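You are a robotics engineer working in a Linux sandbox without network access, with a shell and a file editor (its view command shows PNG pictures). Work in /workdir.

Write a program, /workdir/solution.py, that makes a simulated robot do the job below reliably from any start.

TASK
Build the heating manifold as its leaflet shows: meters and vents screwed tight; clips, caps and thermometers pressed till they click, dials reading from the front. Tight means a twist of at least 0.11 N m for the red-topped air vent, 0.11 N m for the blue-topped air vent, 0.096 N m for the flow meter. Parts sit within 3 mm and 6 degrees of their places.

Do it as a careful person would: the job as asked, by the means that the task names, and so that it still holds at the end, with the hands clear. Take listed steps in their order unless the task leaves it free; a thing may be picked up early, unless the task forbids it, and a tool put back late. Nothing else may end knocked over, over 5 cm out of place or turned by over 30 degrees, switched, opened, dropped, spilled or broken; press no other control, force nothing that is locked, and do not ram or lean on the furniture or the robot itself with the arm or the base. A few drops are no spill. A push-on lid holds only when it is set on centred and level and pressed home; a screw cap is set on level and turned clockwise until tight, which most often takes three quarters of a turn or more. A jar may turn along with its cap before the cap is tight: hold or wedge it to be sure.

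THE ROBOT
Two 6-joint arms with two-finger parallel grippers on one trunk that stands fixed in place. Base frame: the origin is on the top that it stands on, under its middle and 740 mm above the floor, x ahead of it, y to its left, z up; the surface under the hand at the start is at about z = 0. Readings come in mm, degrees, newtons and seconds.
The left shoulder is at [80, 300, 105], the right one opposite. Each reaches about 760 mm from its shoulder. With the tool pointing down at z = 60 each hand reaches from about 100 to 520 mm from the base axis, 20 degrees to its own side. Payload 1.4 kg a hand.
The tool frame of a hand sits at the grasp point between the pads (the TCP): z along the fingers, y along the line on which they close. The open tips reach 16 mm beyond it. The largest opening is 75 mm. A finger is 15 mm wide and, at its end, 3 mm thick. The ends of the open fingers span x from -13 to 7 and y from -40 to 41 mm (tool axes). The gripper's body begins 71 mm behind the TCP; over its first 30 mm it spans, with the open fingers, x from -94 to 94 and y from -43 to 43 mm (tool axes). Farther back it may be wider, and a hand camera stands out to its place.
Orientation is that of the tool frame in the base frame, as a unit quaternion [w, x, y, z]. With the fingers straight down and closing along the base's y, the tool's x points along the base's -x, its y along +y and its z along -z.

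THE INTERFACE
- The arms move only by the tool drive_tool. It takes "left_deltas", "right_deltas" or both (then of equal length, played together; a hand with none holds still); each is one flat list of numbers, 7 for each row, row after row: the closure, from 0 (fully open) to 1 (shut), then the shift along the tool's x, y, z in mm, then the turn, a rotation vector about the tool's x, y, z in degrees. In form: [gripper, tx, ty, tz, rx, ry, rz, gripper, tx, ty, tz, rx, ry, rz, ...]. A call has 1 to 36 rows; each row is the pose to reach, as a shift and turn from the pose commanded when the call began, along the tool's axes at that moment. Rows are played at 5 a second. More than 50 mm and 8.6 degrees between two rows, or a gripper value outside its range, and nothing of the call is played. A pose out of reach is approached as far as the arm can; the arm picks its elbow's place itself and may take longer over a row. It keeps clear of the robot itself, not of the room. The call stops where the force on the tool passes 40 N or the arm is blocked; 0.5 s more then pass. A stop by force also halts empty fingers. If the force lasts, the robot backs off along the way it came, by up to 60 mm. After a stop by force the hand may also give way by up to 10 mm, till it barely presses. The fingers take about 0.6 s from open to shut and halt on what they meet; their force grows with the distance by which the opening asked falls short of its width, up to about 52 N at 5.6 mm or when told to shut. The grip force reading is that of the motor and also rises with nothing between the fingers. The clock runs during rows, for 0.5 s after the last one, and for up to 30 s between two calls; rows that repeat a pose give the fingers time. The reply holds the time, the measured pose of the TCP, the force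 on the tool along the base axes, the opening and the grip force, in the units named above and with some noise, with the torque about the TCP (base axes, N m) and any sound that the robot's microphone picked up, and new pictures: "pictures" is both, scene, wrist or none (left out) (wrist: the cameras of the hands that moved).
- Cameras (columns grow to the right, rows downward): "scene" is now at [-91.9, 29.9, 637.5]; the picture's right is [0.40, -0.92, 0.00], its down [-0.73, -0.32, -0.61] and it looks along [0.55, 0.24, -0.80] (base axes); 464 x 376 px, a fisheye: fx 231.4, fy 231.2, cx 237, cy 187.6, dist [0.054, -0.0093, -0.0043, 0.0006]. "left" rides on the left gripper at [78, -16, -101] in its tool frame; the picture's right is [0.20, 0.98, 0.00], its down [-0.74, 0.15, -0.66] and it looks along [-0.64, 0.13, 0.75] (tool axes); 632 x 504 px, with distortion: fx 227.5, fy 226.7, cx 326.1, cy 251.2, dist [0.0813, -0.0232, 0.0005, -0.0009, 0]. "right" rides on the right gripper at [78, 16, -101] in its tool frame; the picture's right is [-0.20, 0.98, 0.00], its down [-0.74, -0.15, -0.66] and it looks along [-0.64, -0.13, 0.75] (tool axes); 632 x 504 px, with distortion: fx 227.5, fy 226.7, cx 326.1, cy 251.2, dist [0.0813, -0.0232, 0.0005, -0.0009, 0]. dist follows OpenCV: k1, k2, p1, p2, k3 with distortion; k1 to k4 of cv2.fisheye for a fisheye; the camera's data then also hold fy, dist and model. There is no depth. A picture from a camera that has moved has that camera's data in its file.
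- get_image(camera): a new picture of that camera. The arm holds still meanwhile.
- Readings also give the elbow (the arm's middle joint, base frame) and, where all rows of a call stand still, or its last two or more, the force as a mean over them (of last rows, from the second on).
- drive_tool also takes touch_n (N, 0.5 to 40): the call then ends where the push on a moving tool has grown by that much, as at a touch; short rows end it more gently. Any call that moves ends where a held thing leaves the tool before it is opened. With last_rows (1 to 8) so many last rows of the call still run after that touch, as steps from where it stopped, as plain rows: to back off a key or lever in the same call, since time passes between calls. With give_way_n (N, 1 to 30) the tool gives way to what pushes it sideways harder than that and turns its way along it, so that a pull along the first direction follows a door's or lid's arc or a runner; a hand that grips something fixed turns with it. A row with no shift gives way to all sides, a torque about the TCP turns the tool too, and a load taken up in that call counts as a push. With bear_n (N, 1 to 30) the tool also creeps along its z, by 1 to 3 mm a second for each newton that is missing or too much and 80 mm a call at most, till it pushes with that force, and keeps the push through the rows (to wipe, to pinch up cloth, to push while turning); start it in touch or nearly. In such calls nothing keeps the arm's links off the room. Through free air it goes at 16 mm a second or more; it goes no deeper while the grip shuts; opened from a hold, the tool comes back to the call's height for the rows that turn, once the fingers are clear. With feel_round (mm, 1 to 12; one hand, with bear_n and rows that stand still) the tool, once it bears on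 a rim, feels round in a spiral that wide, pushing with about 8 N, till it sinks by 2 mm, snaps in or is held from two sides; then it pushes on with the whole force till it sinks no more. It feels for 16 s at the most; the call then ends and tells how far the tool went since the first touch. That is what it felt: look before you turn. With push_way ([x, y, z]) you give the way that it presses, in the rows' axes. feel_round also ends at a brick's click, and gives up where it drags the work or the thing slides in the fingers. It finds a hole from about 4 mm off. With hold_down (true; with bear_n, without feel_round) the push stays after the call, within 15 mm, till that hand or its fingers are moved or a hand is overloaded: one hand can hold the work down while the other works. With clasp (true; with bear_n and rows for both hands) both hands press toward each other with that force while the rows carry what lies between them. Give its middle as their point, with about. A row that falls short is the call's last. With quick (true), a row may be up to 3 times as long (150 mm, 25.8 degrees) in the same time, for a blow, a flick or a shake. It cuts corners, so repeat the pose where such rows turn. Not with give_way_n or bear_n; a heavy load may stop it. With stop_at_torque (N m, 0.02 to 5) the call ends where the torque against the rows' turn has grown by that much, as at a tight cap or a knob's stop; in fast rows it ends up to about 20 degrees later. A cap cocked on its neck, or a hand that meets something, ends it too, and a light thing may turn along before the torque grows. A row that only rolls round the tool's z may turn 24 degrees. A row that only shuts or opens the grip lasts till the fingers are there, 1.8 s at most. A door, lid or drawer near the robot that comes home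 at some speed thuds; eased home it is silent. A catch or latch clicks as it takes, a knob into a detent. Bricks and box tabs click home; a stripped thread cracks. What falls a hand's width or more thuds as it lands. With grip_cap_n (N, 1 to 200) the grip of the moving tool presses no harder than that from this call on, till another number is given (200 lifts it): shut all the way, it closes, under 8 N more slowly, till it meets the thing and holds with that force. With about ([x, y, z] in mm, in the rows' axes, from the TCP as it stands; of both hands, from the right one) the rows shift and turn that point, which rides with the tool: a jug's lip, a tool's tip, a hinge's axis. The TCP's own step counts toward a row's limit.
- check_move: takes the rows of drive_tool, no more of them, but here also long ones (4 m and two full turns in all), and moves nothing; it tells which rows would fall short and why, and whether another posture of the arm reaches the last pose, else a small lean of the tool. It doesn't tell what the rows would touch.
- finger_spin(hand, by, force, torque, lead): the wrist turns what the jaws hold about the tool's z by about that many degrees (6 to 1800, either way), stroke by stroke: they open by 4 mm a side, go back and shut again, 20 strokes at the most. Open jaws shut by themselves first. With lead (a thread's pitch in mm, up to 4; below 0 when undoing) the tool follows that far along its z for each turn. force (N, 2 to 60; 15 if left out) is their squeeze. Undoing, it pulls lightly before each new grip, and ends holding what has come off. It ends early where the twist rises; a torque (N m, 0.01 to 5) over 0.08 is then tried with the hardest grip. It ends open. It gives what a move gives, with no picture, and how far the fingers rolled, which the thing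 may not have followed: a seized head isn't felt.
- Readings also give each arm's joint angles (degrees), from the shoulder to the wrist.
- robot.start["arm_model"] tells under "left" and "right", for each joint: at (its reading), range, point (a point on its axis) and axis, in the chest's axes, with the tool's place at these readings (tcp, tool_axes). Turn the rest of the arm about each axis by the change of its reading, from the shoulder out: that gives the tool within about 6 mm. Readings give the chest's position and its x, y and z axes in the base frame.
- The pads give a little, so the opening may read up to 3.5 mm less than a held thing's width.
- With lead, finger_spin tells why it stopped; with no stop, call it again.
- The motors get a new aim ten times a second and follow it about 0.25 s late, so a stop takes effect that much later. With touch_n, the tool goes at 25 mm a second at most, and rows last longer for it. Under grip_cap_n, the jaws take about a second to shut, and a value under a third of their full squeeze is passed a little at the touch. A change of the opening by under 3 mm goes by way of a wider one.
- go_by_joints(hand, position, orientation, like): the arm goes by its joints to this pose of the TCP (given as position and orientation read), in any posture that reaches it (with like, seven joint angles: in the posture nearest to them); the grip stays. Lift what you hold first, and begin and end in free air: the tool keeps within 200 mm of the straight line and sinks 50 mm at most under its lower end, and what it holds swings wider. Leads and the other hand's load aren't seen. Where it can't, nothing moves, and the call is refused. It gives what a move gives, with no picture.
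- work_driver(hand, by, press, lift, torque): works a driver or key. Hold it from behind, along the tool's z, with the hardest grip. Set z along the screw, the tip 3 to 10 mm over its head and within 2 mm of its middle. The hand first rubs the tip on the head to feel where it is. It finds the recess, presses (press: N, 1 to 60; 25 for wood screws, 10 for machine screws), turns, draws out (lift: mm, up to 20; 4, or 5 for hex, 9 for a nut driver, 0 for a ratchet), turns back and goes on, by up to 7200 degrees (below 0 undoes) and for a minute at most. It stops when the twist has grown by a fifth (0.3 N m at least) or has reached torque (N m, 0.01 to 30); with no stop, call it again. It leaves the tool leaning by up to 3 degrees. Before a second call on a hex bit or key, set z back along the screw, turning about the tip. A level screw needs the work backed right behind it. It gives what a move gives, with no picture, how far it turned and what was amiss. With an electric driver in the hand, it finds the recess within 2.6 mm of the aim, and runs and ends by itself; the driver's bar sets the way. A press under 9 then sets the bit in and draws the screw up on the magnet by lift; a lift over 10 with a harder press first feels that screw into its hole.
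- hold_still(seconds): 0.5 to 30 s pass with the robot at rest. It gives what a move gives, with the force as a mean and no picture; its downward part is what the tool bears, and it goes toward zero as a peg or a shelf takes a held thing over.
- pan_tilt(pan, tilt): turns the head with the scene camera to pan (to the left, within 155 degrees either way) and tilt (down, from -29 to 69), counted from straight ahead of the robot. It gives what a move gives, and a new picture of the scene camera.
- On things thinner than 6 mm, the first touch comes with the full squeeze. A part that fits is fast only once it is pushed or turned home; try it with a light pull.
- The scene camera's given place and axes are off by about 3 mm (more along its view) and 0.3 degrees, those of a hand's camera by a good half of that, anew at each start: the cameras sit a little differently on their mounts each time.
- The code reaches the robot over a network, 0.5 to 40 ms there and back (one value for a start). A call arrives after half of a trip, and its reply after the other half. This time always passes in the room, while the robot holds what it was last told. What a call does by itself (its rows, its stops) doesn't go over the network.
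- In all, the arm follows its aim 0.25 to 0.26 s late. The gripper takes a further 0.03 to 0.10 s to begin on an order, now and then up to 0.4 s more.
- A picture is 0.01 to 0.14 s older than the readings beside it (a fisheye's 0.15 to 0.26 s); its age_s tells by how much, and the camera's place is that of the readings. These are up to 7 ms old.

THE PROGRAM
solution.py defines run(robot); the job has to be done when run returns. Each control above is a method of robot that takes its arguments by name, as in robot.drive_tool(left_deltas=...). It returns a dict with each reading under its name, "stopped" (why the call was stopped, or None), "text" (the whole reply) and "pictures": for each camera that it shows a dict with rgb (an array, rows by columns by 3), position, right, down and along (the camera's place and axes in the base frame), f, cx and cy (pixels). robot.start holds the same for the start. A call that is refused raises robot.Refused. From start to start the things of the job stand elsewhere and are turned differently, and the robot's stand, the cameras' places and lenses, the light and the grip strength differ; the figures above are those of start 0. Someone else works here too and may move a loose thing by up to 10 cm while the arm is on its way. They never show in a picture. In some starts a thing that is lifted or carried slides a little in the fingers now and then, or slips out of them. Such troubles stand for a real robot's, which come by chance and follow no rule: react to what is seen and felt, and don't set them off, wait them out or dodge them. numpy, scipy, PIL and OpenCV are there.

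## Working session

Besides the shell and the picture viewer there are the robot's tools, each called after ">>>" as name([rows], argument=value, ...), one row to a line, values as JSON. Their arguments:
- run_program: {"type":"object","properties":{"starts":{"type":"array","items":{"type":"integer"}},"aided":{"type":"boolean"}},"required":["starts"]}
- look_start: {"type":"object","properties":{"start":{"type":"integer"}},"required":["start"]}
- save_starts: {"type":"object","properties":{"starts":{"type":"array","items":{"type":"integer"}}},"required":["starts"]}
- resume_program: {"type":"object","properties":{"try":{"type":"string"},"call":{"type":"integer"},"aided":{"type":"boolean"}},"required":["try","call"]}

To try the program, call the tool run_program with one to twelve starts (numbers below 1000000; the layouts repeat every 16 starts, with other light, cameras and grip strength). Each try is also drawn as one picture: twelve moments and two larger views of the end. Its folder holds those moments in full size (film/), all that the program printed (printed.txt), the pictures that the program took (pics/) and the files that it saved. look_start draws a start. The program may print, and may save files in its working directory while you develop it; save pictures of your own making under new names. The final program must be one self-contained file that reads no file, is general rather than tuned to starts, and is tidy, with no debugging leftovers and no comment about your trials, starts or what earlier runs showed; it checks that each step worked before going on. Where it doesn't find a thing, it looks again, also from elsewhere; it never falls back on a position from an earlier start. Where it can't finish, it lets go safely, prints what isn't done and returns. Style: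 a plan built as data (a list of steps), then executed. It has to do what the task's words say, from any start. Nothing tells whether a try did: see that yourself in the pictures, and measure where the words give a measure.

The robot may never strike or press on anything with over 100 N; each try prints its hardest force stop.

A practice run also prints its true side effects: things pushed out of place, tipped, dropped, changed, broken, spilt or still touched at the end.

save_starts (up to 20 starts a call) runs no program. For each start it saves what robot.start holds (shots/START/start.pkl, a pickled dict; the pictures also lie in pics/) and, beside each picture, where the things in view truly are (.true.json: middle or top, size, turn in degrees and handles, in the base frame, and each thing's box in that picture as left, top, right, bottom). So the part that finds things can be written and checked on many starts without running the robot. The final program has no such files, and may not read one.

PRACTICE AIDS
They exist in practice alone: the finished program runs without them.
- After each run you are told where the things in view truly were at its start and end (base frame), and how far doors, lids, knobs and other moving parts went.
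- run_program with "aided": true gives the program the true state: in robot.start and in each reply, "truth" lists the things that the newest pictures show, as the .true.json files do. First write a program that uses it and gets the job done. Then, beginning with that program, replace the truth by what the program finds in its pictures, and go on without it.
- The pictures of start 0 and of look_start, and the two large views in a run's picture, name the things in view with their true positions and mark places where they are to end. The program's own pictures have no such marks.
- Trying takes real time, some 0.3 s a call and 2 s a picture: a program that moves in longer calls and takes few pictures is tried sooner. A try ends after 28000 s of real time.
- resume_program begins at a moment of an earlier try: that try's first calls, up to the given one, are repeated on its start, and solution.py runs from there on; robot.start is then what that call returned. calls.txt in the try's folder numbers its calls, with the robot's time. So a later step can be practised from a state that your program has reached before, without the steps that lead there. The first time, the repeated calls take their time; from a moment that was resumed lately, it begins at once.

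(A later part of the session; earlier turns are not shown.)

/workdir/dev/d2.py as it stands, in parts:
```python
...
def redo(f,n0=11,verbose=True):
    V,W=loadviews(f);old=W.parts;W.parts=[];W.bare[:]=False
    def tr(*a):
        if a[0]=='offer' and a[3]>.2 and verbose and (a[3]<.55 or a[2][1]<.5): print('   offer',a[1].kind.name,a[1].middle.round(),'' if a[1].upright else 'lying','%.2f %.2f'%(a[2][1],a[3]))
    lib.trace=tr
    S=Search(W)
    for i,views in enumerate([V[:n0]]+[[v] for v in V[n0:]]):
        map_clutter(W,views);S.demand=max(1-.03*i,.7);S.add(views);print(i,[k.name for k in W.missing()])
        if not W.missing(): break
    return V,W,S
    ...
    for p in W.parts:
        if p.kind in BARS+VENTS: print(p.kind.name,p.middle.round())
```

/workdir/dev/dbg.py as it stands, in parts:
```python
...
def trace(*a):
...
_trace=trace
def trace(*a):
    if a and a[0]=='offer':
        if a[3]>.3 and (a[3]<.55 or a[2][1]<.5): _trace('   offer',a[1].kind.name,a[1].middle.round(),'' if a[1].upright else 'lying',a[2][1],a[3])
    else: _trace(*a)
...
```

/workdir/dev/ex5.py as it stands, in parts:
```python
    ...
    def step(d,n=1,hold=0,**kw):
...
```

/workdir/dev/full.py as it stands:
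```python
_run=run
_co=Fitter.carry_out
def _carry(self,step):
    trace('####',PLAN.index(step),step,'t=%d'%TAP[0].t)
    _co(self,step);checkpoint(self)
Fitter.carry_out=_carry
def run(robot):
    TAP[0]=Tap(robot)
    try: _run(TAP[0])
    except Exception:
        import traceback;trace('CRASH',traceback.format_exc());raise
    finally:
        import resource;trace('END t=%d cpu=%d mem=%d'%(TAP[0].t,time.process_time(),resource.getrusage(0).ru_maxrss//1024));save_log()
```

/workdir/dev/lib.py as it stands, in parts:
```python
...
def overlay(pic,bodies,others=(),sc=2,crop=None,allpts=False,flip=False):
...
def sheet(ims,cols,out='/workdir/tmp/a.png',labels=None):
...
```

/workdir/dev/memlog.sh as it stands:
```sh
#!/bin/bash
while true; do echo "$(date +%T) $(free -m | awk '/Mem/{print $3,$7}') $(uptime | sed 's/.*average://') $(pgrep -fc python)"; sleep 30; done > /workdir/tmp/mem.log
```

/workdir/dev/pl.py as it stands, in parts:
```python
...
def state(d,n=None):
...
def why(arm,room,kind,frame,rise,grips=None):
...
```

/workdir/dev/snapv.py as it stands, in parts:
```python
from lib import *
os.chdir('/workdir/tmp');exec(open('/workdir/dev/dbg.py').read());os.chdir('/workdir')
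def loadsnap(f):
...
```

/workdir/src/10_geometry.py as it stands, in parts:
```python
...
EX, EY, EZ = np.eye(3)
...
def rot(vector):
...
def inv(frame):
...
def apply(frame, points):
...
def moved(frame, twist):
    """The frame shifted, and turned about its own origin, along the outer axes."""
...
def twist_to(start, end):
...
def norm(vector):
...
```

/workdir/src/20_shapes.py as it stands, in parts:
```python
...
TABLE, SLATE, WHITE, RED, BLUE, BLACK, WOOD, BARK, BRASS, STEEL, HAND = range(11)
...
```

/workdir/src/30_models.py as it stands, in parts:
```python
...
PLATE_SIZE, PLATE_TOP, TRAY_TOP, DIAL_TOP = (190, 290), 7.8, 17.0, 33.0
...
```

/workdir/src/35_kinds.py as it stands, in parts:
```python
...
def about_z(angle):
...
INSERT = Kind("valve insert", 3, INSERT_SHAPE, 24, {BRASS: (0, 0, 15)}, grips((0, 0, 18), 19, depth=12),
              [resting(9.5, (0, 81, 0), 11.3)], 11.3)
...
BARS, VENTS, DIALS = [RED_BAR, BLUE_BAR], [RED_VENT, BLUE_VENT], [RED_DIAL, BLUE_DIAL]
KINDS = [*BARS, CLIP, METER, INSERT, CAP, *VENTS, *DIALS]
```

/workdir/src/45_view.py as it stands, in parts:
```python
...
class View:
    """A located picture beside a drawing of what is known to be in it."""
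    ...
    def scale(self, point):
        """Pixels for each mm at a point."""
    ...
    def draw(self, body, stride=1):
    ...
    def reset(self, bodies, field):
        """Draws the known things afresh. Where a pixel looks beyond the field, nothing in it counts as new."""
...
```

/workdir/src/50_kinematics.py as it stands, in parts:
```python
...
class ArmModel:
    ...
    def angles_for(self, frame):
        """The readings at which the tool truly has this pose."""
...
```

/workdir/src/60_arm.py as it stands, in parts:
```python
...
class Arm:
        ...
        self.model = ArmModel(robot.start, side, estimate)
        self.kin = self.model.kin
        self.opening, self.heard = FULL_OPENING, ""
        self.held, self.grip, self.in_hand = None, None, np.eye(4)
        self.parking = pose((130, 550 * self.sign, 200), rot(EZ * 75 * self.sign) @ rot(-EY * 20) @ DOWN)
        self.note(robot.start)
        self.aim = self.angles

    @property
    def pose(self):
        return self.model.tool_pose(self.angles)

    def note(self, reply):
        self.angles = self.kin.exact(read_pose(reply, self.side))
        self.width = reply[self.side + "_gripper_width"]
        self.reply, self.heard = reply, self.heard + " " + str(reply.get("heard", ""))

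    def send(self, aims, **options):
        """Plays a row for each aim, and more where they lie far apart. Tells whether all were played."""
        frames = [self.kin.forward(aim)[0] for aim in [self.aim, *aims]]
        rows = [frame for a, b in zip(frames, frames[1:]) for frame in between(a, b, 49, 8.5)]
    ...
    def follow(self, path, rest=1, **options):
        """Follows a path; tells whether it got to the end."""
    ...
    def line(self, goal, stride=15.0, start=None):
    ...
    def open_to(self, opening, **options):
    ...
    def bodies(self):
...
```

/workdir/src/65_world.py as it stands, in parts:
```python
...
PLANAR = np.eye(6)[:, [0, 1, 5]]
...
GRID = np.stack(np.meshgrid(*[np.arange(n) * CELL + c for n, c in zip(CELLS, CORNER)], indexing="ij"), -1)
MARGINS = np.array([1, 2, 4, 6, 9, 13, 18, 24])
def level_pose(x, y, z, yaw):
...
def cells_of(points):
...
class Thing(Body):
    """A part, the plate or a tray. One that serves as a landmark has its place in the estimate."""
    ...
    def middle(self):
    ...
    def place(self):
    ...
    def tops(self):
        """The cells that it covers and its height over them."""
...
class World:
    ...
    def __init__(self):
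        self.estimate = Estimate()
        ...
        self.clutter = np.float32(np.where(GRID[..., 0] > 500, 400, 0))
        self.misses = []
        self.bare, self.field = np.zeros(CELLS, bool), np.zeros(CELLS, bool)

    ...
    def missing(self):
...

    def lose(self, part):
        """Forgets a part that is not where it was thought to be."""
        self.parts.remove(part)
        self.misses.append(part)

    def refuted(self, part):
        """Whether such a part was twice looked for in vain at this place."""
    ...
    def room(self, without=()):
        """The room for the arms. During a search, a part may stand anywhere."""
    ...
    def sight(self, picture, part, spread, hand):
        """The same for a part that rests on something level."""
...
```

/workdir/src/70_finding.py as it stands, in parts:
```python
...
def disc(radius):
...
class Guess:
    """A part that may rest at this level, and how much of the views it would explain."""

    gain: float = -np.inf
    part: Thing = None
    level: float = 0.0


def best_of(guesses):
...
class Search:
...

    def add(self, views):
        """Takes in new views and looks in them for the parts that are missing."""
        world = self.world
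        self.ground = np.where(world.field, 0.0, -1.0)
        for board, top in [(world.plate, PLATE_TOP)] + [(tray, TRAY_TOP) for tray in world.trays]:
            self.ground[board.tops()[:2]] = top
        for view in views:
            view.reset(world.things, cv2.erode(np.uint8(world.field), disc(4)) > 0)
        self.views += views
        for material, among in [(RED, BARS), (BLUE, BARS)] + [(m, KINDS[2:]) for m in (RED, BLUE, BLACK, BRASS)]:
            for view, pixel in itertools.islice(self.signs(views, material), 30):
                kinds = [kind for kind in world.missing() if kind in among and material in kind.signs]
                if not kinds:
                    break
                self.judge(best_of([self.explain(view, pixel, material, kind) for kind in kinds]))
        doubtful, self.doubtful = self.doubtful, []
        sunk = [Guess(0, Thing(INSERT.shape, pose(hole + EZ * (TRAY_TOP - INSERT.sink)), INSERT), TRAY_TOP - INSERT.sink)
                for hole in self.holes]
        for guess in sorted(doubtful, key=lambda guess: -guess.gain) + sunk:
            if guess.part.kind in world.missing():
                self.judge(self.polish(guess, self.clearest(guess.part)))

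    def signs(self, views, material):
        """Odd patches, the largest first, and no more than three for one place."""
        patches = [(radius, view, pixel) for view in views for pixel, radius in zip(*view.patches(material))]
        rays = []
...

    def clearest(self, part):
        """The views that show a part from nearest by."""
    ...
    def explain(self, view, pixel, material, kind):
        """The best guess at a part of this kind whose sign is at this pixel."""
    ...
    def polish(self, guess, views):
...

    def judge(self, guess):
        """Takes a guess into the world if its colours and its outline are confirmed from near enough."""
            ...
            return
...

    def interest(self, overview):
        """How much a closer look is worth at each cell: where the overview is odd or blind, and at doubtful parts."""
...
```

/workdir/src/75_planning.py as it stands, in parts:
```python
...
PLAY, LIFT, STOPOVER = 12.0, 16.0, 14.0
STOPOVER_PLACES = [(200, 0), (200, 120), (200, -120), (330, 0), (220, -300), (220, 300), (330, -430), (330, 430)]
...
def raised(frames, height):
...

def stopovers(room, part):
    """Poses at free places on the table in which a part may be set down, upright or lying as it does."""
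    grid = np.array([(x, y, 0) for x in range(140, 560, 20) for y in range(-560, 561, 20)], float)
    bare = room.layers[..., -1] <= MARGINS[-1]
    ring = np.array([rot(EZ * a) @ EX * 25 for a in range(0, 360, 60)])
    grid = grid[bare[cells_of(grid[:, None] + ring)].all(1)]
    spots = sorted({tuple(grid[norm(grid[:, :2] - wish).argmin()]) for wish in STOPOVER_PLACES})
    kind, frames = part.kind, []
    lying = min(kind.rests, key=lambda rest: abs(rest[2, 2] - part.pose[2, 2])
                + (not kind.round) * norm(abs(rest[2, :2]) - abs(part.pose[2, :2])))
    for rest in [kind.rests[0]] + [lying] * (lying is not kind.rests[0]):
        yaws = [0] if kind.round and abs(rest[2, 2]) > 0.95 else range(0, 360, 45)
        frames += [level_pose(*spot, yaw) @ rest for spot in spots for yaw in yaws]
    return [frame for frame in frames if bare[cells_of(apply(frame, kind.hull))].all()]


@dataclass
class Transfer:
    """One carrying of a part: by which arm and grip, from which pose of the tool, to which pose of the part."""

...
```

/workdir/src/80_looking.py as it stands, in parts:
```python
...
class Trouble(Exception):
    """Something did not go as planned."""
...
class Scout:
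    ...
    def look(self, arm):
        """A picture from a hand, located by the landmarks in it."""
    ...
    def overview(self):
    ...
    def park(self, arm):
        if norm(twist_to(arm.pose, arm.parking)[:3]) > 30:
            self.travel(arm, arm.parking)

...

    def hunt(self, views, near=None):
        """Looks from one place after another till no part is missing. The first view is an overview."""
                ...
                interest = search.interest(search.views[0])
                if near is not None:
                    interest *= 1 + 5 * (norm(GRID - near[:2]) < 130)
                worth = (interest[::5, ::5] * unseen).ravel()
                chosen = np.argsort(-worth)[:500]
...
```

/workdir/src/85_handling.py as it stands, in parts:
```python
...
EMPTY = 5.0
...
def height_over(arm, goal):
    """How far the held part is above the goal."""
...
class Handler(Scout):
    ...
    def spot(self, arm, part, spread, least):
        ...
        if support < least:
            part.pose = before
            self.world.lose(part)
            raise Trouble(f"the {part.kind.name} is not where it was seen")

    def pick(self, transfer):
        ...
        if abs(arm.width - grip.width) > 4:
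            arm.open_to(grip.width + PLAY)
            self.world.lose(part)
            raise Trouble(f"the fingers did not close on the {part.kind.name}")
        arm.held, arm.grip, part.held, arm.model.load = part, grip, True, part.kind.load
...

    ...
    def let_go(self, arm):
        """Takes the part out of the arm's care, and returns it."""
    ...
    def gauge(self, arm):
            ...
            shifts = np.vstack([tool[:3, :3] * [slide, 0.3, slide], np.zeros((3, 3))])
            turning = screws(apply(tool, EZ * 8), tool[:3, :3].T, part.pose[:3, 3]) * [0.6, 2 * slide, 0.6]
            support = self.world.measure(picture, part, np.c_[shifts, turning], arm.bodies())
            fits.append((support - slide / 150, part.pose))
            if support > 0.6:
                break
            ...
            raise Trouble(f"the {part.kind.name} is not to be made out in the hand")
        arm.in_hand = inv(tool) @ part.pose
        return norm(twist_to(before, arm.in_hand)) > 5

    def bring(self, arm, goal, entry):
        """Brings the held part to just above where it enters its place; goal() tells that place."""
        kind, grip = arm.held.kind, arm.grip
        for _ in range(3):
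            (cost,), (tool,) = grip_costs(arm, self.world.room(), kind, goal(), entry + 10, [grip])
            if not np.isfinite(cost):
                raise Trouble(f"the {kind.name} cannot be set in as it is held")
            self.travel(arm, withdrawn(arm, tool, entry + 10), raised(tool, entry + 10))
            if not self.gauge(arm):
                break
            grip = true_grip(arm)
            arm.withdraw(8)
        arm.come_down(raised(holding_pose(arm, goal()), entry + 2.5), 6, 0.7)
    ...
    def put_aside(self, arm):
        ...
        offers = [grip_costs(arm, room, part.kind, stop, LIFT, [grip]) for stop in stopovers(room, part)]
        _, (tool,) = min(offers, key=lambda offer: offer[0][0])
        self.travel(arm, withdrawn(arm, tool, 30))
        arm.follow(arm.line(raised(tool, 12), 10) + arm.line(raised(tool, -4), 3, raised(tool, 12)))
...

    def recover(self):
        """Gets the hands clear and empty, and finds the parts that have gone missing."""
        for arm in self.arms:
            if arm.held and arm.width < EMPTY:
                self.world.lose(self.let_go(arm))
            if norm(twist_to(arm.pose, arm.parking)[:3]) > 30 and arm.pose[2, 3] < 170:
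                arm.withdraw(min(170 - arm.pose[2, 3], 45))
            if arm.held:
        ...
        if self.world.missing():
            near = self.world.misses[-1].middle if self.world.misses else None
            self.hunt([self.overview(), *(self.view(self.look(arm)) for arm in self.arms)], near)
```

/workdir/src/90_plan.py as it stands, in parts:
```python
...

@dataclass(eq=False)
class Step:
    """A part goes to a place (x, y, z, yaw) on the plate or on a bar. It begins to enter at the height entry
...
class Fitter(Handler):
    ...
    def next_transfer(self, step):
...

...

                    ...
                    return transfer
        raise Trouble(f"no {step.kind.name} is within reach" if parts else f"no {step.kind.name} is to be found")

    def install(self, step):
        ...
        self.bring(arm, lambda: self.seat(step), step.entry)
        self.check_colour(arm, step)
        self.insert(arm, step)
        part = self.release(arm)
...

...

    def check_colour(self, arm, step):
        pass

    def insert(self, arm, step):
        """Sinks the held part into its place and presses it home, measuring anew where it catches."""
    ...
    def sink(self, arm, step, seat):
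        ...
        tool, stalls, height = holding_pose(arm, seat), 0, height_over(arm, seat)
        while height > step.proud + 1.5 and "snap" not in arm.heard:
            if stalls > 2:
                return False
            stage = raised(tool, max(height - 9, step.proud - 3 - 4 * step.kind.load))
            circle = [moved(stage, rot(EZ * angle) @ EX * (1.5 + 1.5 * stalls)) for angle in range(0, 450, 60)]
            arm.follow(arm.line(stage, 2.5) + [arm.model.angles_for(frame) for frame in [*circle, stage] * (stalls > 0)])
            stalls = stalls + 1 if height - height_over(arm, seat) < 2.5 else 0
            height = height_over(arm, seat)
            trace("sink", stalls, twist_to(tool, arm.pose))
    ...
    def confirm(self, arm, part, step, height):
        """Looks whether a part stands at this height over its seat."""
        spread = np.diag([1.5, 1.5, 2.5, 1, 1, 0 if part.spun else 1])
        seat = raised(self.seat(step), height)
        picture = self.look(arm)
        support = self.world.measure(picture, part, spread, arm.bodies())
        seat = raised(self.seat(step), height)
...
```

View /workdir/tmp/a.png

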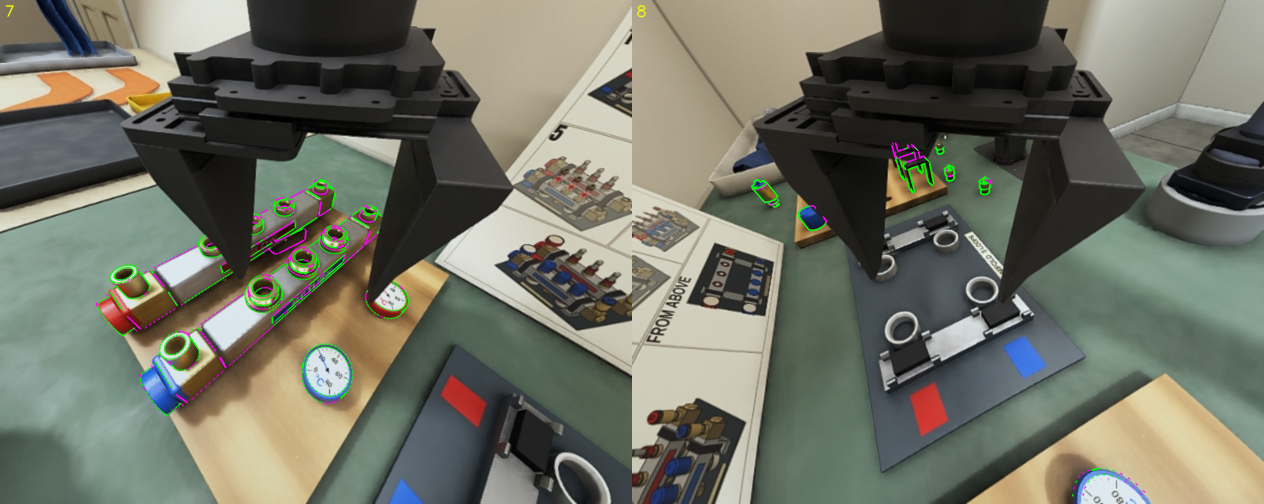

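```bash
cd /workdir; export OMP_NUM_THREADS=1 OPENBLAS_NUM_THREADS=1; python - <<'E'
import sys;sys.path.insert(0,'dev')
from snapv import *
ims=[]
for f in ('runs/018_start20/snaps/0030_gauge.pkl','runs/018_start18/snaps/0059_confirm.pkl'):
    p,B,O=loadsnap(f);ims.append(overlay(p,B,O,2,(170,0,490,420),flip=True))
sheet(ims,2)
E
```

```text
(no output)
```

View /workdir/tmp/a.png

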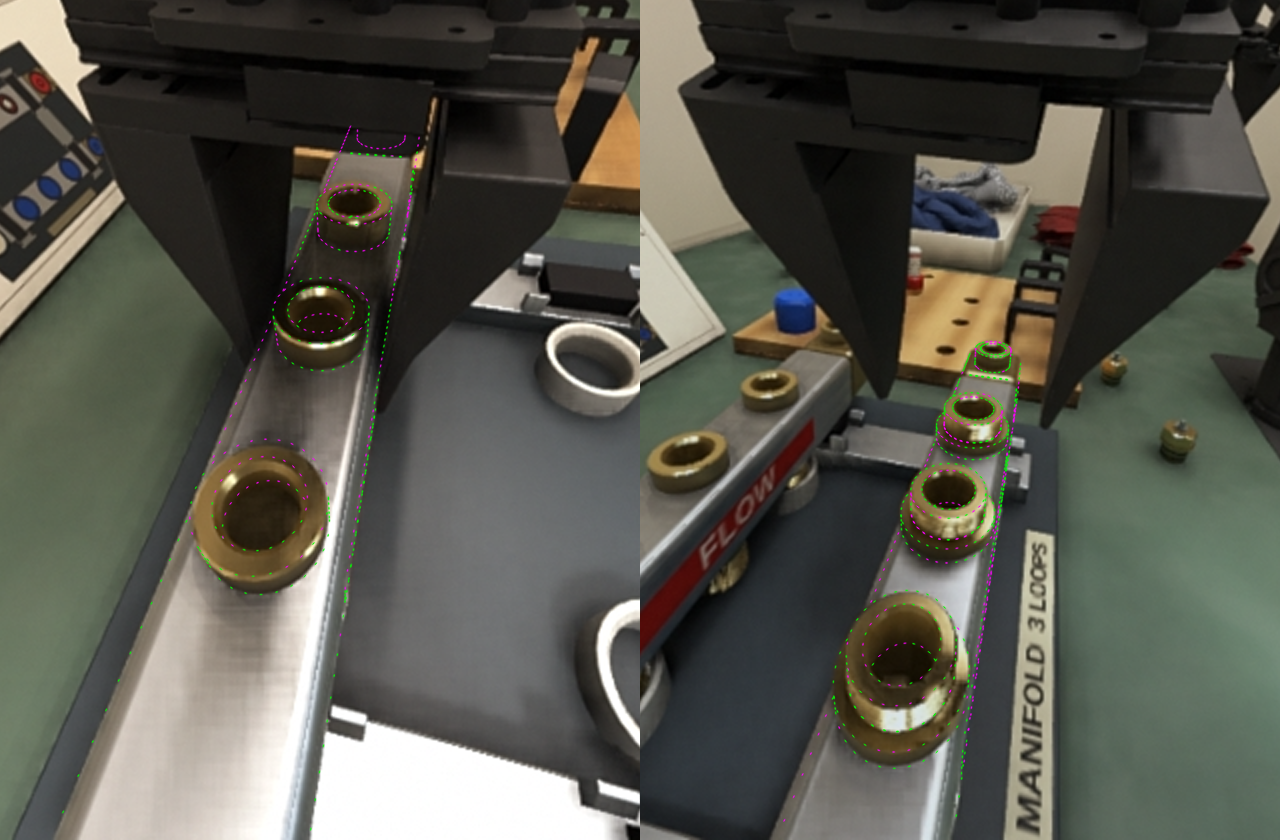

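```bash
cd /workdir; python - <<'E'
def sub(p,*pairs):
    s=open(p).read()
    for a,b in pairs:
        assert a in s,(p,a)
        s=s.replace(a,b)
    open(p,'w').write(s)
open('dev/ed.py','w').write('''def sub(p,*pairs):
    p='/workdir/'+p;s=open(p).read()
    for a,b in pairs:
        assert a in s,(p,a)
        s=s.replace(a,b)
    open(p,'w').write(s)
def cut(p,a,b,new):
    p='/workdir/'+p;s=open(p).read();i=s.index(a);j=s.index(b,i) if b else len(s)
    open(p,'w').write(s[:i]+new+s[j:])
''')
import sys;sys.path.insert(0,'dev')
from ed import *
sub('src/65_world.py',('''    def lose(self, part):
        """Forgets a part that is not where it was thought to be."""
        self.parts.remove(part)
        self.misses.append(part)
''','''    def lose(self, part, in_vain=False):
        """Forgets where a part is."""
        self.parts.remove(part)
        self.last_seen = part.middle
        self.misses += [part] * in_vain
'''),("self.misses = []","self.misses, self.last_seen = [], None"))
cut('src/70_finding.py',"    def add(self, views):","    def signs(",'''    def add(self, views):
        """Takes in new views and looks in them for the parts that are missing: plain ones first, then doubtful ones."""
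        world = self.world
        self.ground = np.where(world.field, 0.0, -1.0)
        for board, top in [(world.plate, PLATE_TOP)] + [(tray, TRAY_TOP) for tray in world.trays]:
            self.ground[board.tops()[:2]] = top
        for view in views:
            view.reset(world.things, cv2.erode(np.uint8(world.field), disc(4)) > 0)
        self.views += views
        sunk = [Guess(0, Thing(INSERT.shape, pose(hole + EZ * (TRAY_TOP - INSERT.sink)), INSERT), TRAY_TOP - INSERT.sink)
                for hole in self.holes]
        for among in (BARS, KINDS[2:]):
            for material in (RED, BLUE, BLACK, BRASS):
                for view, pixel in itertools.islice(self.signs(views, material), 30):
                    kinds = [kind for kind in world.missing() if kind in among and material in kind.signs]
                    if not kinds:
                        break
                    self.judge(best_of([self.explain(view, pixel, material, kind) for kind in kinds]), self.demand + 0.25)
            again = [guess for guess in self.doubtful + sunk if guess.part.kind in among]
            self.doubtful = [guess for guess in self.doubtful if guess.part.kind not in among]
            for guess in sorted(again, key=lambda guess: -guess.merit):
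                if guess.part.kind in world.missing():
                    self.judge(self.polish(guess, self.clearest(guess.part)), self.demand)

''')
sub('src/70_finding.py',("    level: float = 0.0\n","    level: float = 0.0\n    merit: float = 0.0\n"))
cut('src/70_finding.py',"    def judge(self, guess):","    def interest(",'''    def overlaps(self, part):
        """Whether a part would reach into a known one."""
        x, y, _ = part.tops()
        heights = self.world.heights([self.world.plate, *self.world.trays], clutter=False)
        return (heights[x, y] > 0).mean() > 0.25

    def judge(self, guess, demand):
        """Takes a guess into the world if its colours and its outline are confirmed from near enough."""
        part = guess.part
        views = self.clearest(part) if guess.gain > 0 else []
        gains = np.array([view.gains(part)[:, 0] for view in views] + [(0, 30)])
        share = gains[:, 0].sum() / gains[:, 1].sum()
        if share < 0.22 or self.world.refuted(part) or self.overlaps(part):
            return
        fits = [(0, part.pose)]
        for i in np.argsort(-gains[:-1, 1])[:2]:
            if views[i].scale(part.middle) > 0.45:
                part.pose = fits[0][1]
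                fits.append((self.world.sight(views[i].picture, part, 1.5, views[i].robot), part.pose))
        support, part.pose = max(fits, key=lambda one: one[0])
        guess.merit = share + support
        trace("offer", part, (demand, share), support)
        if support > 0.38 * self.demand and guess.merit > demand:
            self.world.parts.append(part)
            for view in self.views:
                view.draw(part)
        elif support > 0.2 or len(fits) == 1:
            rivals = [old for old in self.doubtful if norm(part.middle - old.part.middle) < 10]
            best = max([guess, *rivals], key=lambda one: one.merit)
            self.doubtful = [old for old in self.doubtful if old not in rivals] + [best]

''')
sub('src/70_finding.py',("@dataclass\nclass Guess","@dataclass(eq=False)\nclass Guess"))
cut('src/75_planning.py',"def stopovers(","@dataclass\nclass Transfer",'''def stopovers(room, part):
    """Poses at free places on the table in which a part may be set down, upright or lying as it does."""
    grid = np.array([(x, y, 0) for x in range(120, 560, 20) for y in range(-760, 761, 20)], float)
    bare = room.layers[..., -1] <= MARGINS[-1]
    ring = np.array([rot(EZ * a) @ EX * 25 for a in range(0, 360, 60)])
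    grid = grid[bare[cells_of(grid[:, None] + ring)].all(1)]
    kind, frames = part.kind, []
    lying = min(kind.rests, key=lambda rest: abs(rest[2, 2] - part.pose[2, 2])
                + (not kind.round) * norm(abs(rest[2, :2]) - abs(part.pose[2, :2])))
    for rest in [kind.rests[0]] + [lying] * (lying is not kind.rests[0]):
        for yaw in [0] if kind.round and abs(rest[2, 2]) > 0.95 else range(0, 360, 45):
            frame = about_z(yaw) @ rest
            free = grid[bare[cells_of(grid[:, None] + apply(frame, kind.hull[::3]))].all(1)]
            spots = {tuple(free[norm(free[:, :2] - wish).argmin()]) for wish in STOPOVER_PLACES if len(free)}
            frames += [pose(spot) @ frame for spot in sorted(spots)]
    return frames


''')
sub('src/85_handling.py',
("""            part.pose = before
            self.world.lose(part)
""","""            part.pose = before
            self.world.lose(part, in_vain=True)
"""),
("""            arm.open_to(grip.width + PLAY)
            self.world.lose(part)
""","""            arm.open_to(max(grip.width, arm.width) + PLAY)
            self.world.lose(part, in_vain=True)
"""),
("* [0.6, 2 * slide, 0.6]","* [0.3, 2 * slide, 0.4]"),
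("if support > 0.6:","if support > (0.38 if part.kind in BARS else 0.52):"),
("""        arm.in_hand = inv(tool) @ part.pose
        return norm(twist_to(before, arm.in_hand)) > 5
""","""        arm.in_hand = inv(tool) @ part.pose
        if part.kind in VENTS:
            self.check_colour(part, View(picture, arm.bodies()))
        return norm(twist_to(before, arm.in_hand)) > 5

    def check_colour(self, vent, view):
        \"\"\"A lying vent may have hidden its top, so the two may have been taken for each other.\"\"\"
        for other in self.world.parts:
            if other.kind in VENTS and other is not vent and not other.fitted:
                gains = [view.gains(Thing(kind.shape, vent.pose, kind))[0, 0] for kind in (vent.kind, other.kind)]
                trace("colour", np.array(gains))
                if gains[1] > gains[0] + 40:
                    self.world.lose(other)
                    raise Trouble("the vent in the hand has the other colour")
"""),
("""        _, (tool,) = min(offers, key=lambda offer: offer[0][0])
""","""        if not offers:
            raise Trouble(f"there is no room to put the {part.kind.name} down")
        _, (tool,) = min(offers, key=lambda offer: offer[0][0])
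"""),
("""        for arm in self.arms:
            if arm.held and arm.width < EMPTY:
                self.world.lose(self.let_go(arm))
            if norm(twist_to(arm.pose, arm.parking)[:3]) > 30 and arm.pose[2, 3] < 170:
""","""        busy = [arm for arm in self.arms if not arm.parked]
        for arm in busy:
            if arm.held and arm.width < EMPTY:
                self.world.lose(self.let_go(arm))
            if arm.pose[2, 3] < 170:
"""),
("""            near = self.world.misses[-1].middle if self.world.misses else None
            self.hunt([self.overview(), *(self.view(self.look(arm)) for arm in self.arms)], near)
""","""            self.hunt([self.overview(), *(self.view(self.look(arm)) for arm in busy)])
"""))
sub('src/80_looking.py',("    def hunt(self, views, near=None):","    def hunt(self, views):"),
("""                if near is not None:
                    interest *= 1 + 5 * (norm(GRID - near[:2]) < 130)
""","""                if world.last_seen is not None:
                    interest *= 1 + 5 * (norm(GRID - world.last_seen[:2]) < 130)
"""),
("        if norm(twist_to(arm.pose, arm.parking)[:3]) > 30:\n","        if not arm.parked:\n"))
sub('src/60_arm.py',('''    def note(self, reply):''','''    @property
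    def parked(self):
        return norm(twist_to(self.pose, self.parking)[:3]) < 30

    def note(self, reply):'''))
sub('src/90_plan.py',
('''        self.check_colour(arm, step)
''',''),
('''    def check_colour(self, arm, step):
        pass

''',''),
('''        raise Trouble(f"no {step.kind.name} is within reach"''','''        for part in parts:
            world.lose(part, in_vain=True)
        raise Trouble(f"no {step.kind.name} is within reach"'''),
('''        while height > step.proud + 1.5 and "snap" not in arm.heard:
            if stalls > 2:
                return False
            stage = raised(tool, max(height - 9, step.proud - 3 - 4 * step.kind.load))
            circle = [moved(stage, rot(EZ * angle) @ EX * (1.5 + 1.5 * stalls)) for angle in range(0, 450, 60)]
            arm.follow(arm.line(stage, 2.5) + [arm.model.angles_for(frame) for frame in [*circle, stage] * (stalls > 0)])
            stalls = stalls + 1 if height - height_over(arm, seat) < 2.5 else 0
''','''        while height > min(step.proud + 4, (step.proud + step.entry) / 2) and "snap" not in arm.heard:
            if stalls > 2:
                return False
            stage = raised(tool, max(height - (3.5 if stalls else 8) - 4 * step.kind.load, step.proud - 3))
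            circle = [moved(stage, rot(EZ * angle) @ EX * (1.5 + 1.5 * stalls)) for angle in range(0, 450, 45)]
            arm.follow(arm.line(stage, 2.5) + [arm.model.angles_for(frame) for frame in [*circle, stage] * (stalls > 0)])
            stalls = stalls + 1 if height - height_over(arm, seat) < (1.2 if stalls else 3) else 0
'''),
('''        spread = np.diag([1.5, 1.5, 2.5, 1, 1, 0 if part.spun else 1])
        seat = raised(self.seat(step), height)
''','''        spread = np.diag([1.5, 1.5, 2.5, 1, 1, 0 if part.spun else 1])
        if part.kind in BARS:
            part.pose, spread = level_pose(*part.pose[:2, 3], step.place[2], part.place()[2]), PLANAR * [1.5, 1.5, 0.6]
'''))
sub('dev/dbg.py',("if a[3]>.3 and (a[3]<.55 or a[2][1]<.5): _trace('   offer',a[1].kind.name,a[1].middle.round(),'' if a[1].upright else 'lying',a[2][1],a[3])",
"if a[3]>.3 and (a[3]<.55 or a[2][1]<.5): _trace('   offer',a[1].kind.name,a[1].middle.round(),'' if a[1].upright else 'lying',a[2][1],a[3],'ACC' if a[3]+a[2][1]>a[2][0] else '')"))
E
export OMP_NUM_THREADS=1 OPENBLAS_NUM_THREADS=1
sed -i 's/V,W=loadviews(f);old=W.parts;/V,W=loadviews(f);W.misses=[];old=W.parts;/; s/if p.kind in BARS+VENTS/if p.kind in BARS+VENTS+[CLIP]/' dev/d2.py;  python dev/d2.py runs/018_start18/views/0022.pkl; dev/mk.sh dev/aid.py dev/dbg.py dev/full.py
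```

```text
   offer blue bar [354. 224.  42.]  0.53 0.50
   offer blue bar [354. 224.  42.]  0.52 0.50
   offer blue bar [354. 223.  42.]  0.50 0.50
   offer blue bar [354. 224.  42.]  0.53 0.50
   offer blue bar [354. 223.  42.]  0.53 0.50
0 []
red bar [352. 303.  42.]
blue bar [354. 223.  42.]
red vent [ 118. -523.   29.]
clip [ 269. -351.   42.]
clip [ 269. -290.   42.]
clip [ 249. -481.   42.]
blue vent [ 566. -456.   29.]
clip [ 269. -414.   42.]
```

```bash
cd /workdir; (setsid nohup bash dev/memlog.sh </dev/null >/dev/null 2>&1 &); sleep 2; cat tmp/mem.log
```

```text
cat: tmp/mem.log: No such file or directory
```

>>> run_program(starts=[21,22,23,24,25], aided=true)

```text
start 21: the program ran to its end; ended at 1392 s after 651 calls; force stops 0; side effects: none; picture: runs/019_start21/film.png
truly, at the start (base frame, mm): red-ended manifold bar middle [319.0, 464.0, 42.0], turned 13.0 degrees; blue-ended manifold bar middle [337.0, 386.0, 42.0], turned 13.0 degrees; valve insert middle [475.0, 179.0, 15.0], turned 35.0 degrees; valve insert middle [554.0, -262.0, 15.0], turned 172.0 degrees; valve insert middle [485.0, -23.0, 15.0], turned -145.0 degrees; bar clip middle [265.0, -137.0, 42.0], turned -90.0 degrees; bar clip middle [247.0, -192.0, 42.0], turned 56.0 degrees; bar clip middle [265.0, -261.0, 42.0], turned -90.0 degrees; bar clip middle [251.0, -381.0, 23.0], turned -175.0 degrees; flow meter middle [400.0, -137.0, 38.0], turned -90.0 degrees; flow meter middle [400.0, -199.0, 38.0], turned -90.0 degrees; flow meter middle [400.0, -261.0, 38.0], turned -90.0 degrees; valve cap middle [467.0, -137.0, 32.0], turned -90.0 degrees; valve cap middle [467.0, -199.0, 32.0], turned -90.0 degrees; valve cap middle [467.0, -261.0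, 32.0], turned -90.0 degrees; red-topped air vent middle [569.0, -203.0, 30.0], turned -146.0 degrees
truly, at the end (base frame, mm): red-ended manifold bar middle [383.0, 81.0, 49.0], turned -90.0 degrees; blue-ended manifold bar middle [287.0, 81.0, 49.0], turned -90.0 degrees; bar clip middle [383.0, 165.0, 45.0], turned -90.0 degrees; bar clip middle [383.0, -5.0, 45.0], turned 90.0 degrees; bar clip middle [287.0, 165.0, 45.0], turned -90.0 degrees; bar clip middle [287.0, -5.0, 45.0], turned -90.0 degrees; flow meter middle [383.0, 130.0, 94.0], turned -135.0 degrees; flow meter middle [383.0, 80.0, 94.0], turned -89.0 degrees; flow meter middle [383.0, 30.0, 94.0], turned -31.0 degrees; valve cap middle [287.0, 30.0, 84.0], turned -45.0 degrees; valve cap middle [287.0, 80.0, 84.0], turned -90.0 degrees; valve cap middle [287.0, 130.0, 84.0], turned -1.0 degrees; red-topped air vent middle [382.0, -41.0, 95.0], turned -102.0 degrees; blue-topped air vent middle [286.0, -41.0, 95.0], turned -134.0 degrees; dial thermometer middle [384.0, 201.0, 83.0], turned -89.0 degrees; dial thermometer middle [288.0, 201.0, 83.0], turned -89.0 degrees
The manifold is built.

start 22: the program ran to its end; ended at 1356 s after 691 calls; force stops 0; side effects: none; picture: runs/019_start22/film.png
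truly, at the start (base frame, mm): red-ended manifold bar middle [359.0, 704.0, 37.0], turned 54.0 degrees; blue-ended manifold bar middle [364.0, 530.0, 42.0], turned 0.0 degrees; valve insert middle [208.0, 105.0, 15.0], turned -118.0 degrees; valve insert middle [566.0, -42.0, 15.0], turned 49.0 degrees; valve insert middle [138.0, -172.0, 15.0], turned 86.0 degrees; bar clip middle [265.0, 13.0, 42.0], turned -90.0 degrees; bar clip middle [265.0, -49.0, 42.0], turned -90.0 degrees; bar clip middle [248.0, -97.0, 42.0], turned -152.0 degrees; bar clip middle [265.0, -173.0, 42.0], turned -90.0 degrees; flow meter middle [400.0, 13.0, 38.0], turned -90.0 degrees; flow meter middle [400.0, -49.0, 38.0], turned -90.0 degrees; flow meter middle [400.0, -111.0, 38.0], turned -90.0 degrees; valve cap middle [453.0, 10.0, 32.0], turned 133.0 degrees; valve cap middle [467.0, -49.0, 32.0], turned -90.0 degrees; valve cap middle [467.0, -111.0, 32.0], turned -90.0 degrees; red-topped air vent middle [638.0, -41.0, 30.0], turned -134.0 degrees
truly, at the end (base frame, mm): red-ended manifold bar middle [383.0, 232.0, 49.0], turned -90.0 degrees; blue-ended manifold bar middle [287.0, 232.0, 49.0], turned -90.0 degrees; bar clip middle [383.0, 315.0, 45.0], turned -89.0 degrees; bar clip middle [287.0, 315.0, 45.0], turned -89.0 degrees; bar clip middle [287.0, 145.0, 45.0], turned -90.0 degrees; bar clip middle [383.0, 145.0, 45.0], turned -90.0 degrees; flow meter middle [383.0, 230.0, 94.0], turned -105.0 degrees; flow meter middle [383.0, 280.0, 94.0], turned -105.0 degrees; flow meter middle [383.0, 180.0, 94.0], turned -60.0 degrees; valve cap middle [287.0, 281.0, 84.0], turned 89.0 degrees; valve cap middle [287.0, 231.0, 84.0], turned -45.0 degrees; valve cap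 middle [287.0, 181.0, 84.0], turned -31.0 degrees; red-topped air vent middle [382.0, 109.0, 95.0], turned -134.0 degrees; blue-topped air vent middle [286.0, 110.0, 95.0], turned -50.0 degrees; dial thermometer middle [383.0, 351.0, 83.0], turned -91.0 degrees; dial thermometer middle [287.0, 352.0, 83.0], turned -90.0 degrees
The manifold is built.

start 23: the program ran to its end; ended at 1353 s after 652 calls; force stops 0; side effects: none; picture: runs/019_start23/film.png
truly, at the start (base frame, mm): red-ended manifold bar middle [341.0, 613.0, 42.0], turned 2.0 degrees; blue-ended manifold bar middle [343.0, 533.0, 42.0], turned 2.0 degrees; valve insert middle [139.0, 159.0, 15.0], turned -66.0 degrees; valve insert middle [202.0, 121.0, 15.0], turned -38.0 degrees; valve insert middle [151.0, 81.0, 15.0], turned 38.0 degrees; bar clip middle [265.0, 13.0, 42.0], turned -90.0 degrees; bar clip middle [265.0, -49.0, 42.0], turned -90.0 degrees; bar clip middle [263.0, -95.0, 42.0], turned 95.0 degrees; bar clip middle [257.0, -168.0, 42.0], turned 20.0 degrees; flow meter middle [400.0, 13.0, 38.0], turned -90.0 degrees; flow meter middle [400.0, -49.0, 38.0], turned -90.0 degrees; flow meter middle [400.0, -111.0, 38.0], turned -90.0 degrees; valve cap middle [467.0, 13.0, 32.0], turned -90.0 degrees; valve cap middle [454.0, -57.0, 32.0], turned -29.0 degrees; valve cap middle [467.0, -111.0, 32.0], turned -90.0 degrees; red-topped air vent middle [198.0, -35.0, 30.0], turned -10.0 degrees
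truly, at the end (base frame, mm): red-ended manifold bar middle [383.0, 232.0, 49.0], turned -90.0 degrees; blue-ended manifold bar middle [287.0, 232.0, 49.0], turned -90.0 degrees; bar clip middle [383.0, 315.0, 45.0], turned -90.0 degrees; bar clip middle [383.0, 145.0, 45.0], turned -90.0 degrees; bar clip middle [287.0, 315.0, 45.0], turned 91.0 degrees; bar clip middle [287.0, 145.0, 45.0], turned 90.0 degrees; flow meter middle [383.0, 230.0, 94.0], turned -75.0 degrees; flow meter middle [383.0, 280.0, 94.0], turned -106.0 degrees; flow meter middle [383.0, 180.0, 94.0], turned -59.0 degrees; valve cap middle [287.0, 231.0, 84.0], turned -90.0 degrees; valve cap middle [287.0, 281.0, 84.0], turned -31.0 degrees; valve cap middle [287.0, 181.0, 84.0], turned -60.0 degrees; red-topped air vent middle [382.0, 109.0, 95.0], turned 50.0 degrees; blue-topped air vent middle [286.0, 110.0, 95.0], turned 98.0 degrees; dial thermometer middle [384.0, 351.0, 83.0], turned -91.0 degrees; dial thermometer middle [287.0, 352.0, 83.0], turned -91.0 degrees
clip on the plate, pressed till it clicks: no clip is within reach
valve insert on the blue bar, set in: the valve insert is not where it was seen
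blue vent on the blue bar, screwed tight: no blue vent is within reach
The manifold is built.

start 24: the program ran to its end; ended at 1419 s after 669 calls; force stops 0; side effects: none; picture: runs/019_start24/film.png
truly, at the start (base frame, mm): red-ended manifold bar middle [336.0, 604.0, 42.0], turned 2.0 degrees; blue-ended manifold bar middle [338.0, 524.0, 42.0], turned 2.0 degrees; valve insert middle [457.0, 138.0, 15.0], turned -93.0 degrees; valve insert middle [363.0, -231.0, 15.0], turned -3.0 degrees; bar clip middle [247.0, 5.0, 42.0], turned 143.0 degrees; bar clip middle [265.0, -49.0, 42.0], turned -90.0 degrees; bar clip middle [261.0, -99.0, 42.0], turned -99.0 degrees; bar clip middle [265.0, -173.0, 42.0], turned -90.0 degrees; flow meter middle [400.0, 13.0, 38.0], turned -90.0 degrees; flow meter middle [400.0, -49.0, 38.0], turned -90.0 degrees; flow meter middle [400.0, -111.0, 38.0], turned -90.0 degrees; valve cap middle [467.0, 13.0, 32.0], turned -90.0 degrees; valve cap middle [467.0, -49.0, 32.0], turned -90.0 degrees; valve cap middle [467.0, -111.0, 32.0], turned -90.0 degrees; red-topped air vent middle [603.0, -127.0, 30.0], turned 135.0 degrees; blue-topped air vent middle [145.0, -164.0, 30.0], turned -23.0 degrees
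truly, at the end (base frame, mm): red-ended manifold bar middle [383.0, 232.0, 49.0], turned -90.0 degrees; blue-ended manifold bar middle [287.0, 231.0, 49.0], turned -90.0 degrees; bar clip middle [383.0, 145.0, 45.0], turned 90.0 degrees; bar clip middle [383.0, 315.0, 45.0], turned 90.0 degrees; bar clip middle [287.0, 315.0, 45.0], turned -90.0 degrees; bar clip middle [287.0, 145.0, 45.0], turned -90.0 degrees; flow meter middle [383.0, 281.0, 94.0], turned 15.0 degrees; flow meter middle [383.0, 231.0, 94.0], turned -90.0 degrees; flow meter middle [383.0, 181.0, 94.0], turned -46.0 degrees; valve cap middle [287.0, 230.0, 84.0], turned -90.0 degrees; valve cap middle [287.0, 280.0, 84.0], turned -89.0 degrees; valve cap middle [287.0, 180.0, 84.0], turned -75.0 degrees; red-topped air vent middle [382.0, 110.0, 95.0], turned 164.0 degrees; blue-topped air vent middle [286.0, 109.0, 95.0], turned 7.0 degrees; dial thermometer middle [384.0, 352.0, 83.0], turned -92.0 degrees; dial thermometer middle [288.0, 351.0, 83.0], turned -91.0 degrees
valve insert on the blue bar, set in: the valve insert is not where it was seen
blue vent on the blue bar, screwed tight: no blue vent is within reach
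The manifold is built.

start 25: the program ran to its end; ended at 1431 s after 602 calls; force stops 0; side effects: none; picture: runs/019_start25/film.png
truly, at the start (base frame, mm): red-ended manifold bar middle [338.0, 528.0, 42.0], turned 0.0 degrees; blue-ended manifold bar middle [339.0, 448.0, 42.0], turned 0.0 degrees; valve insert middle [229.0, -362.0, 15.0], turned 164.0 degrees; bar clip middle [248.0, -84.0, 42.0], turned 67.0 degrees; bar clip middle [265.0, -149.0, 42.0], turned -90.0 degrees; bar clip middle [263.0, -194.0, 42.0], turned 175.0 degrees; bar clip middle [265.0, -273.0, 42.0], turned -90.0 degrees; flow meter middle [400.0, -87.0, 38.0], turned -90.0 degrees; flow meter middle [400.0, -149.0, 38.0], turned -90.0 degrees; flow meter middle [400.0, -211.0, 38.0], turned -90.0 degrees; valve cap middle [467.0, -87.0, 32.0], turned -90.0 degrees; valve cap middle [467.0, -149.0, 32.0], turned -90.0 degrees; valve cap middle [467.0, -211.0, 32.0], turned -90.0 degrees; red-topped air vent middle [569.0, -125.0, 30.0], turned -139.0 degrees; blue-topped air vent middle [565.0, -263.0, 14.0], turned 90.0 degrees; dial thermometer middle [390.0, 370.0, 22.0], turned -90.0 degrees
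truly, at the end (base frame, mm): red-ended manifold bar middle [383.0, 132.0, 49.0], turned -90.0 degrees; blue-ended manifold bar middle [287.0, 131.0, 49.0], turned -90.0 degrees; valve insert middle [287.0, 130.0, 80.0], turned 91.0 degrees; bar clip middle [383.0, 45.0, 45.0], turned 90.0 degrees; bar clip middle [383.0, 215.0, 45.0], turned 90.0 degrees; bar clip middle [287.0, 215.0, 45.0], turned 90.0 degrees; bar clip middle [287.0, 45.0, 45.0], turned -90.0 degrees; flow meter middle [383.0, 131.0, 94.0], turned -90.0 degrees; flow meter middle [383.0, 181.0, 94.0], turned -90.0 degrees; flow meter middle [383.0, 81.0, 94.0], turned -75.0 degrees; valve cap middle [467.0, -87.0, 32.0], turned -90.0 degrees; valve cap middle [467.0, -149.0, 32.0], turned -90.0 degrees; valve cap middle [467.0, -211.0, 32.0], turned -90.0 degrees; red-topped air vent middle [569.0, -125.0, 30.0], turned -139.0 degrees; blue-topped air vent middle [565.0, -263.0, 14.0], turned 90.0 degrees; dial thermometer middle [390.0, 370.0, 22.0], turned -90.0 degrees
valve insert on the blue bar, set in: no valve insert is within reach
valve insert on the blue bar, set in: no valve insert is within reach
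solution.py:1437: RuntimeWarning: Mean of empty slice.
  return (heights[x, y] > 0).mean() > 0.25
  ret = ret.dtype.type(ret / rcount)
valve insert on the blue bar, set in: no valve insert is to be found
valve insert on the blue bar, set in: no valve insert is to be found
valve insert on the blue bar, set in: no valve insert is within reach
valve insert on the blue bar, set in: no valve insert is to be found
valve insert on the blue bar, set in: no valve insert is within reach
valve insert on the blue bar, set in: no valve insert is to be found
Stopping: it did not work in several attempts
Not done: valve insert on the blue bar, set in
Not done: valve cap on the blue bar, pressed till it clicks
Not done: valve cap on the blue bar, pressed till it clicks
Not done: valve cap on the blue bar, pressed till it clicks
Not done: red vent on the red bar, screwed tight
Not done: blue vent on the blue bar, screwed tight
Not done: red thermometer on the red bar, pressed till it clicks
Not done: blue thermometer on the blue bar, pressed till it clicks
```

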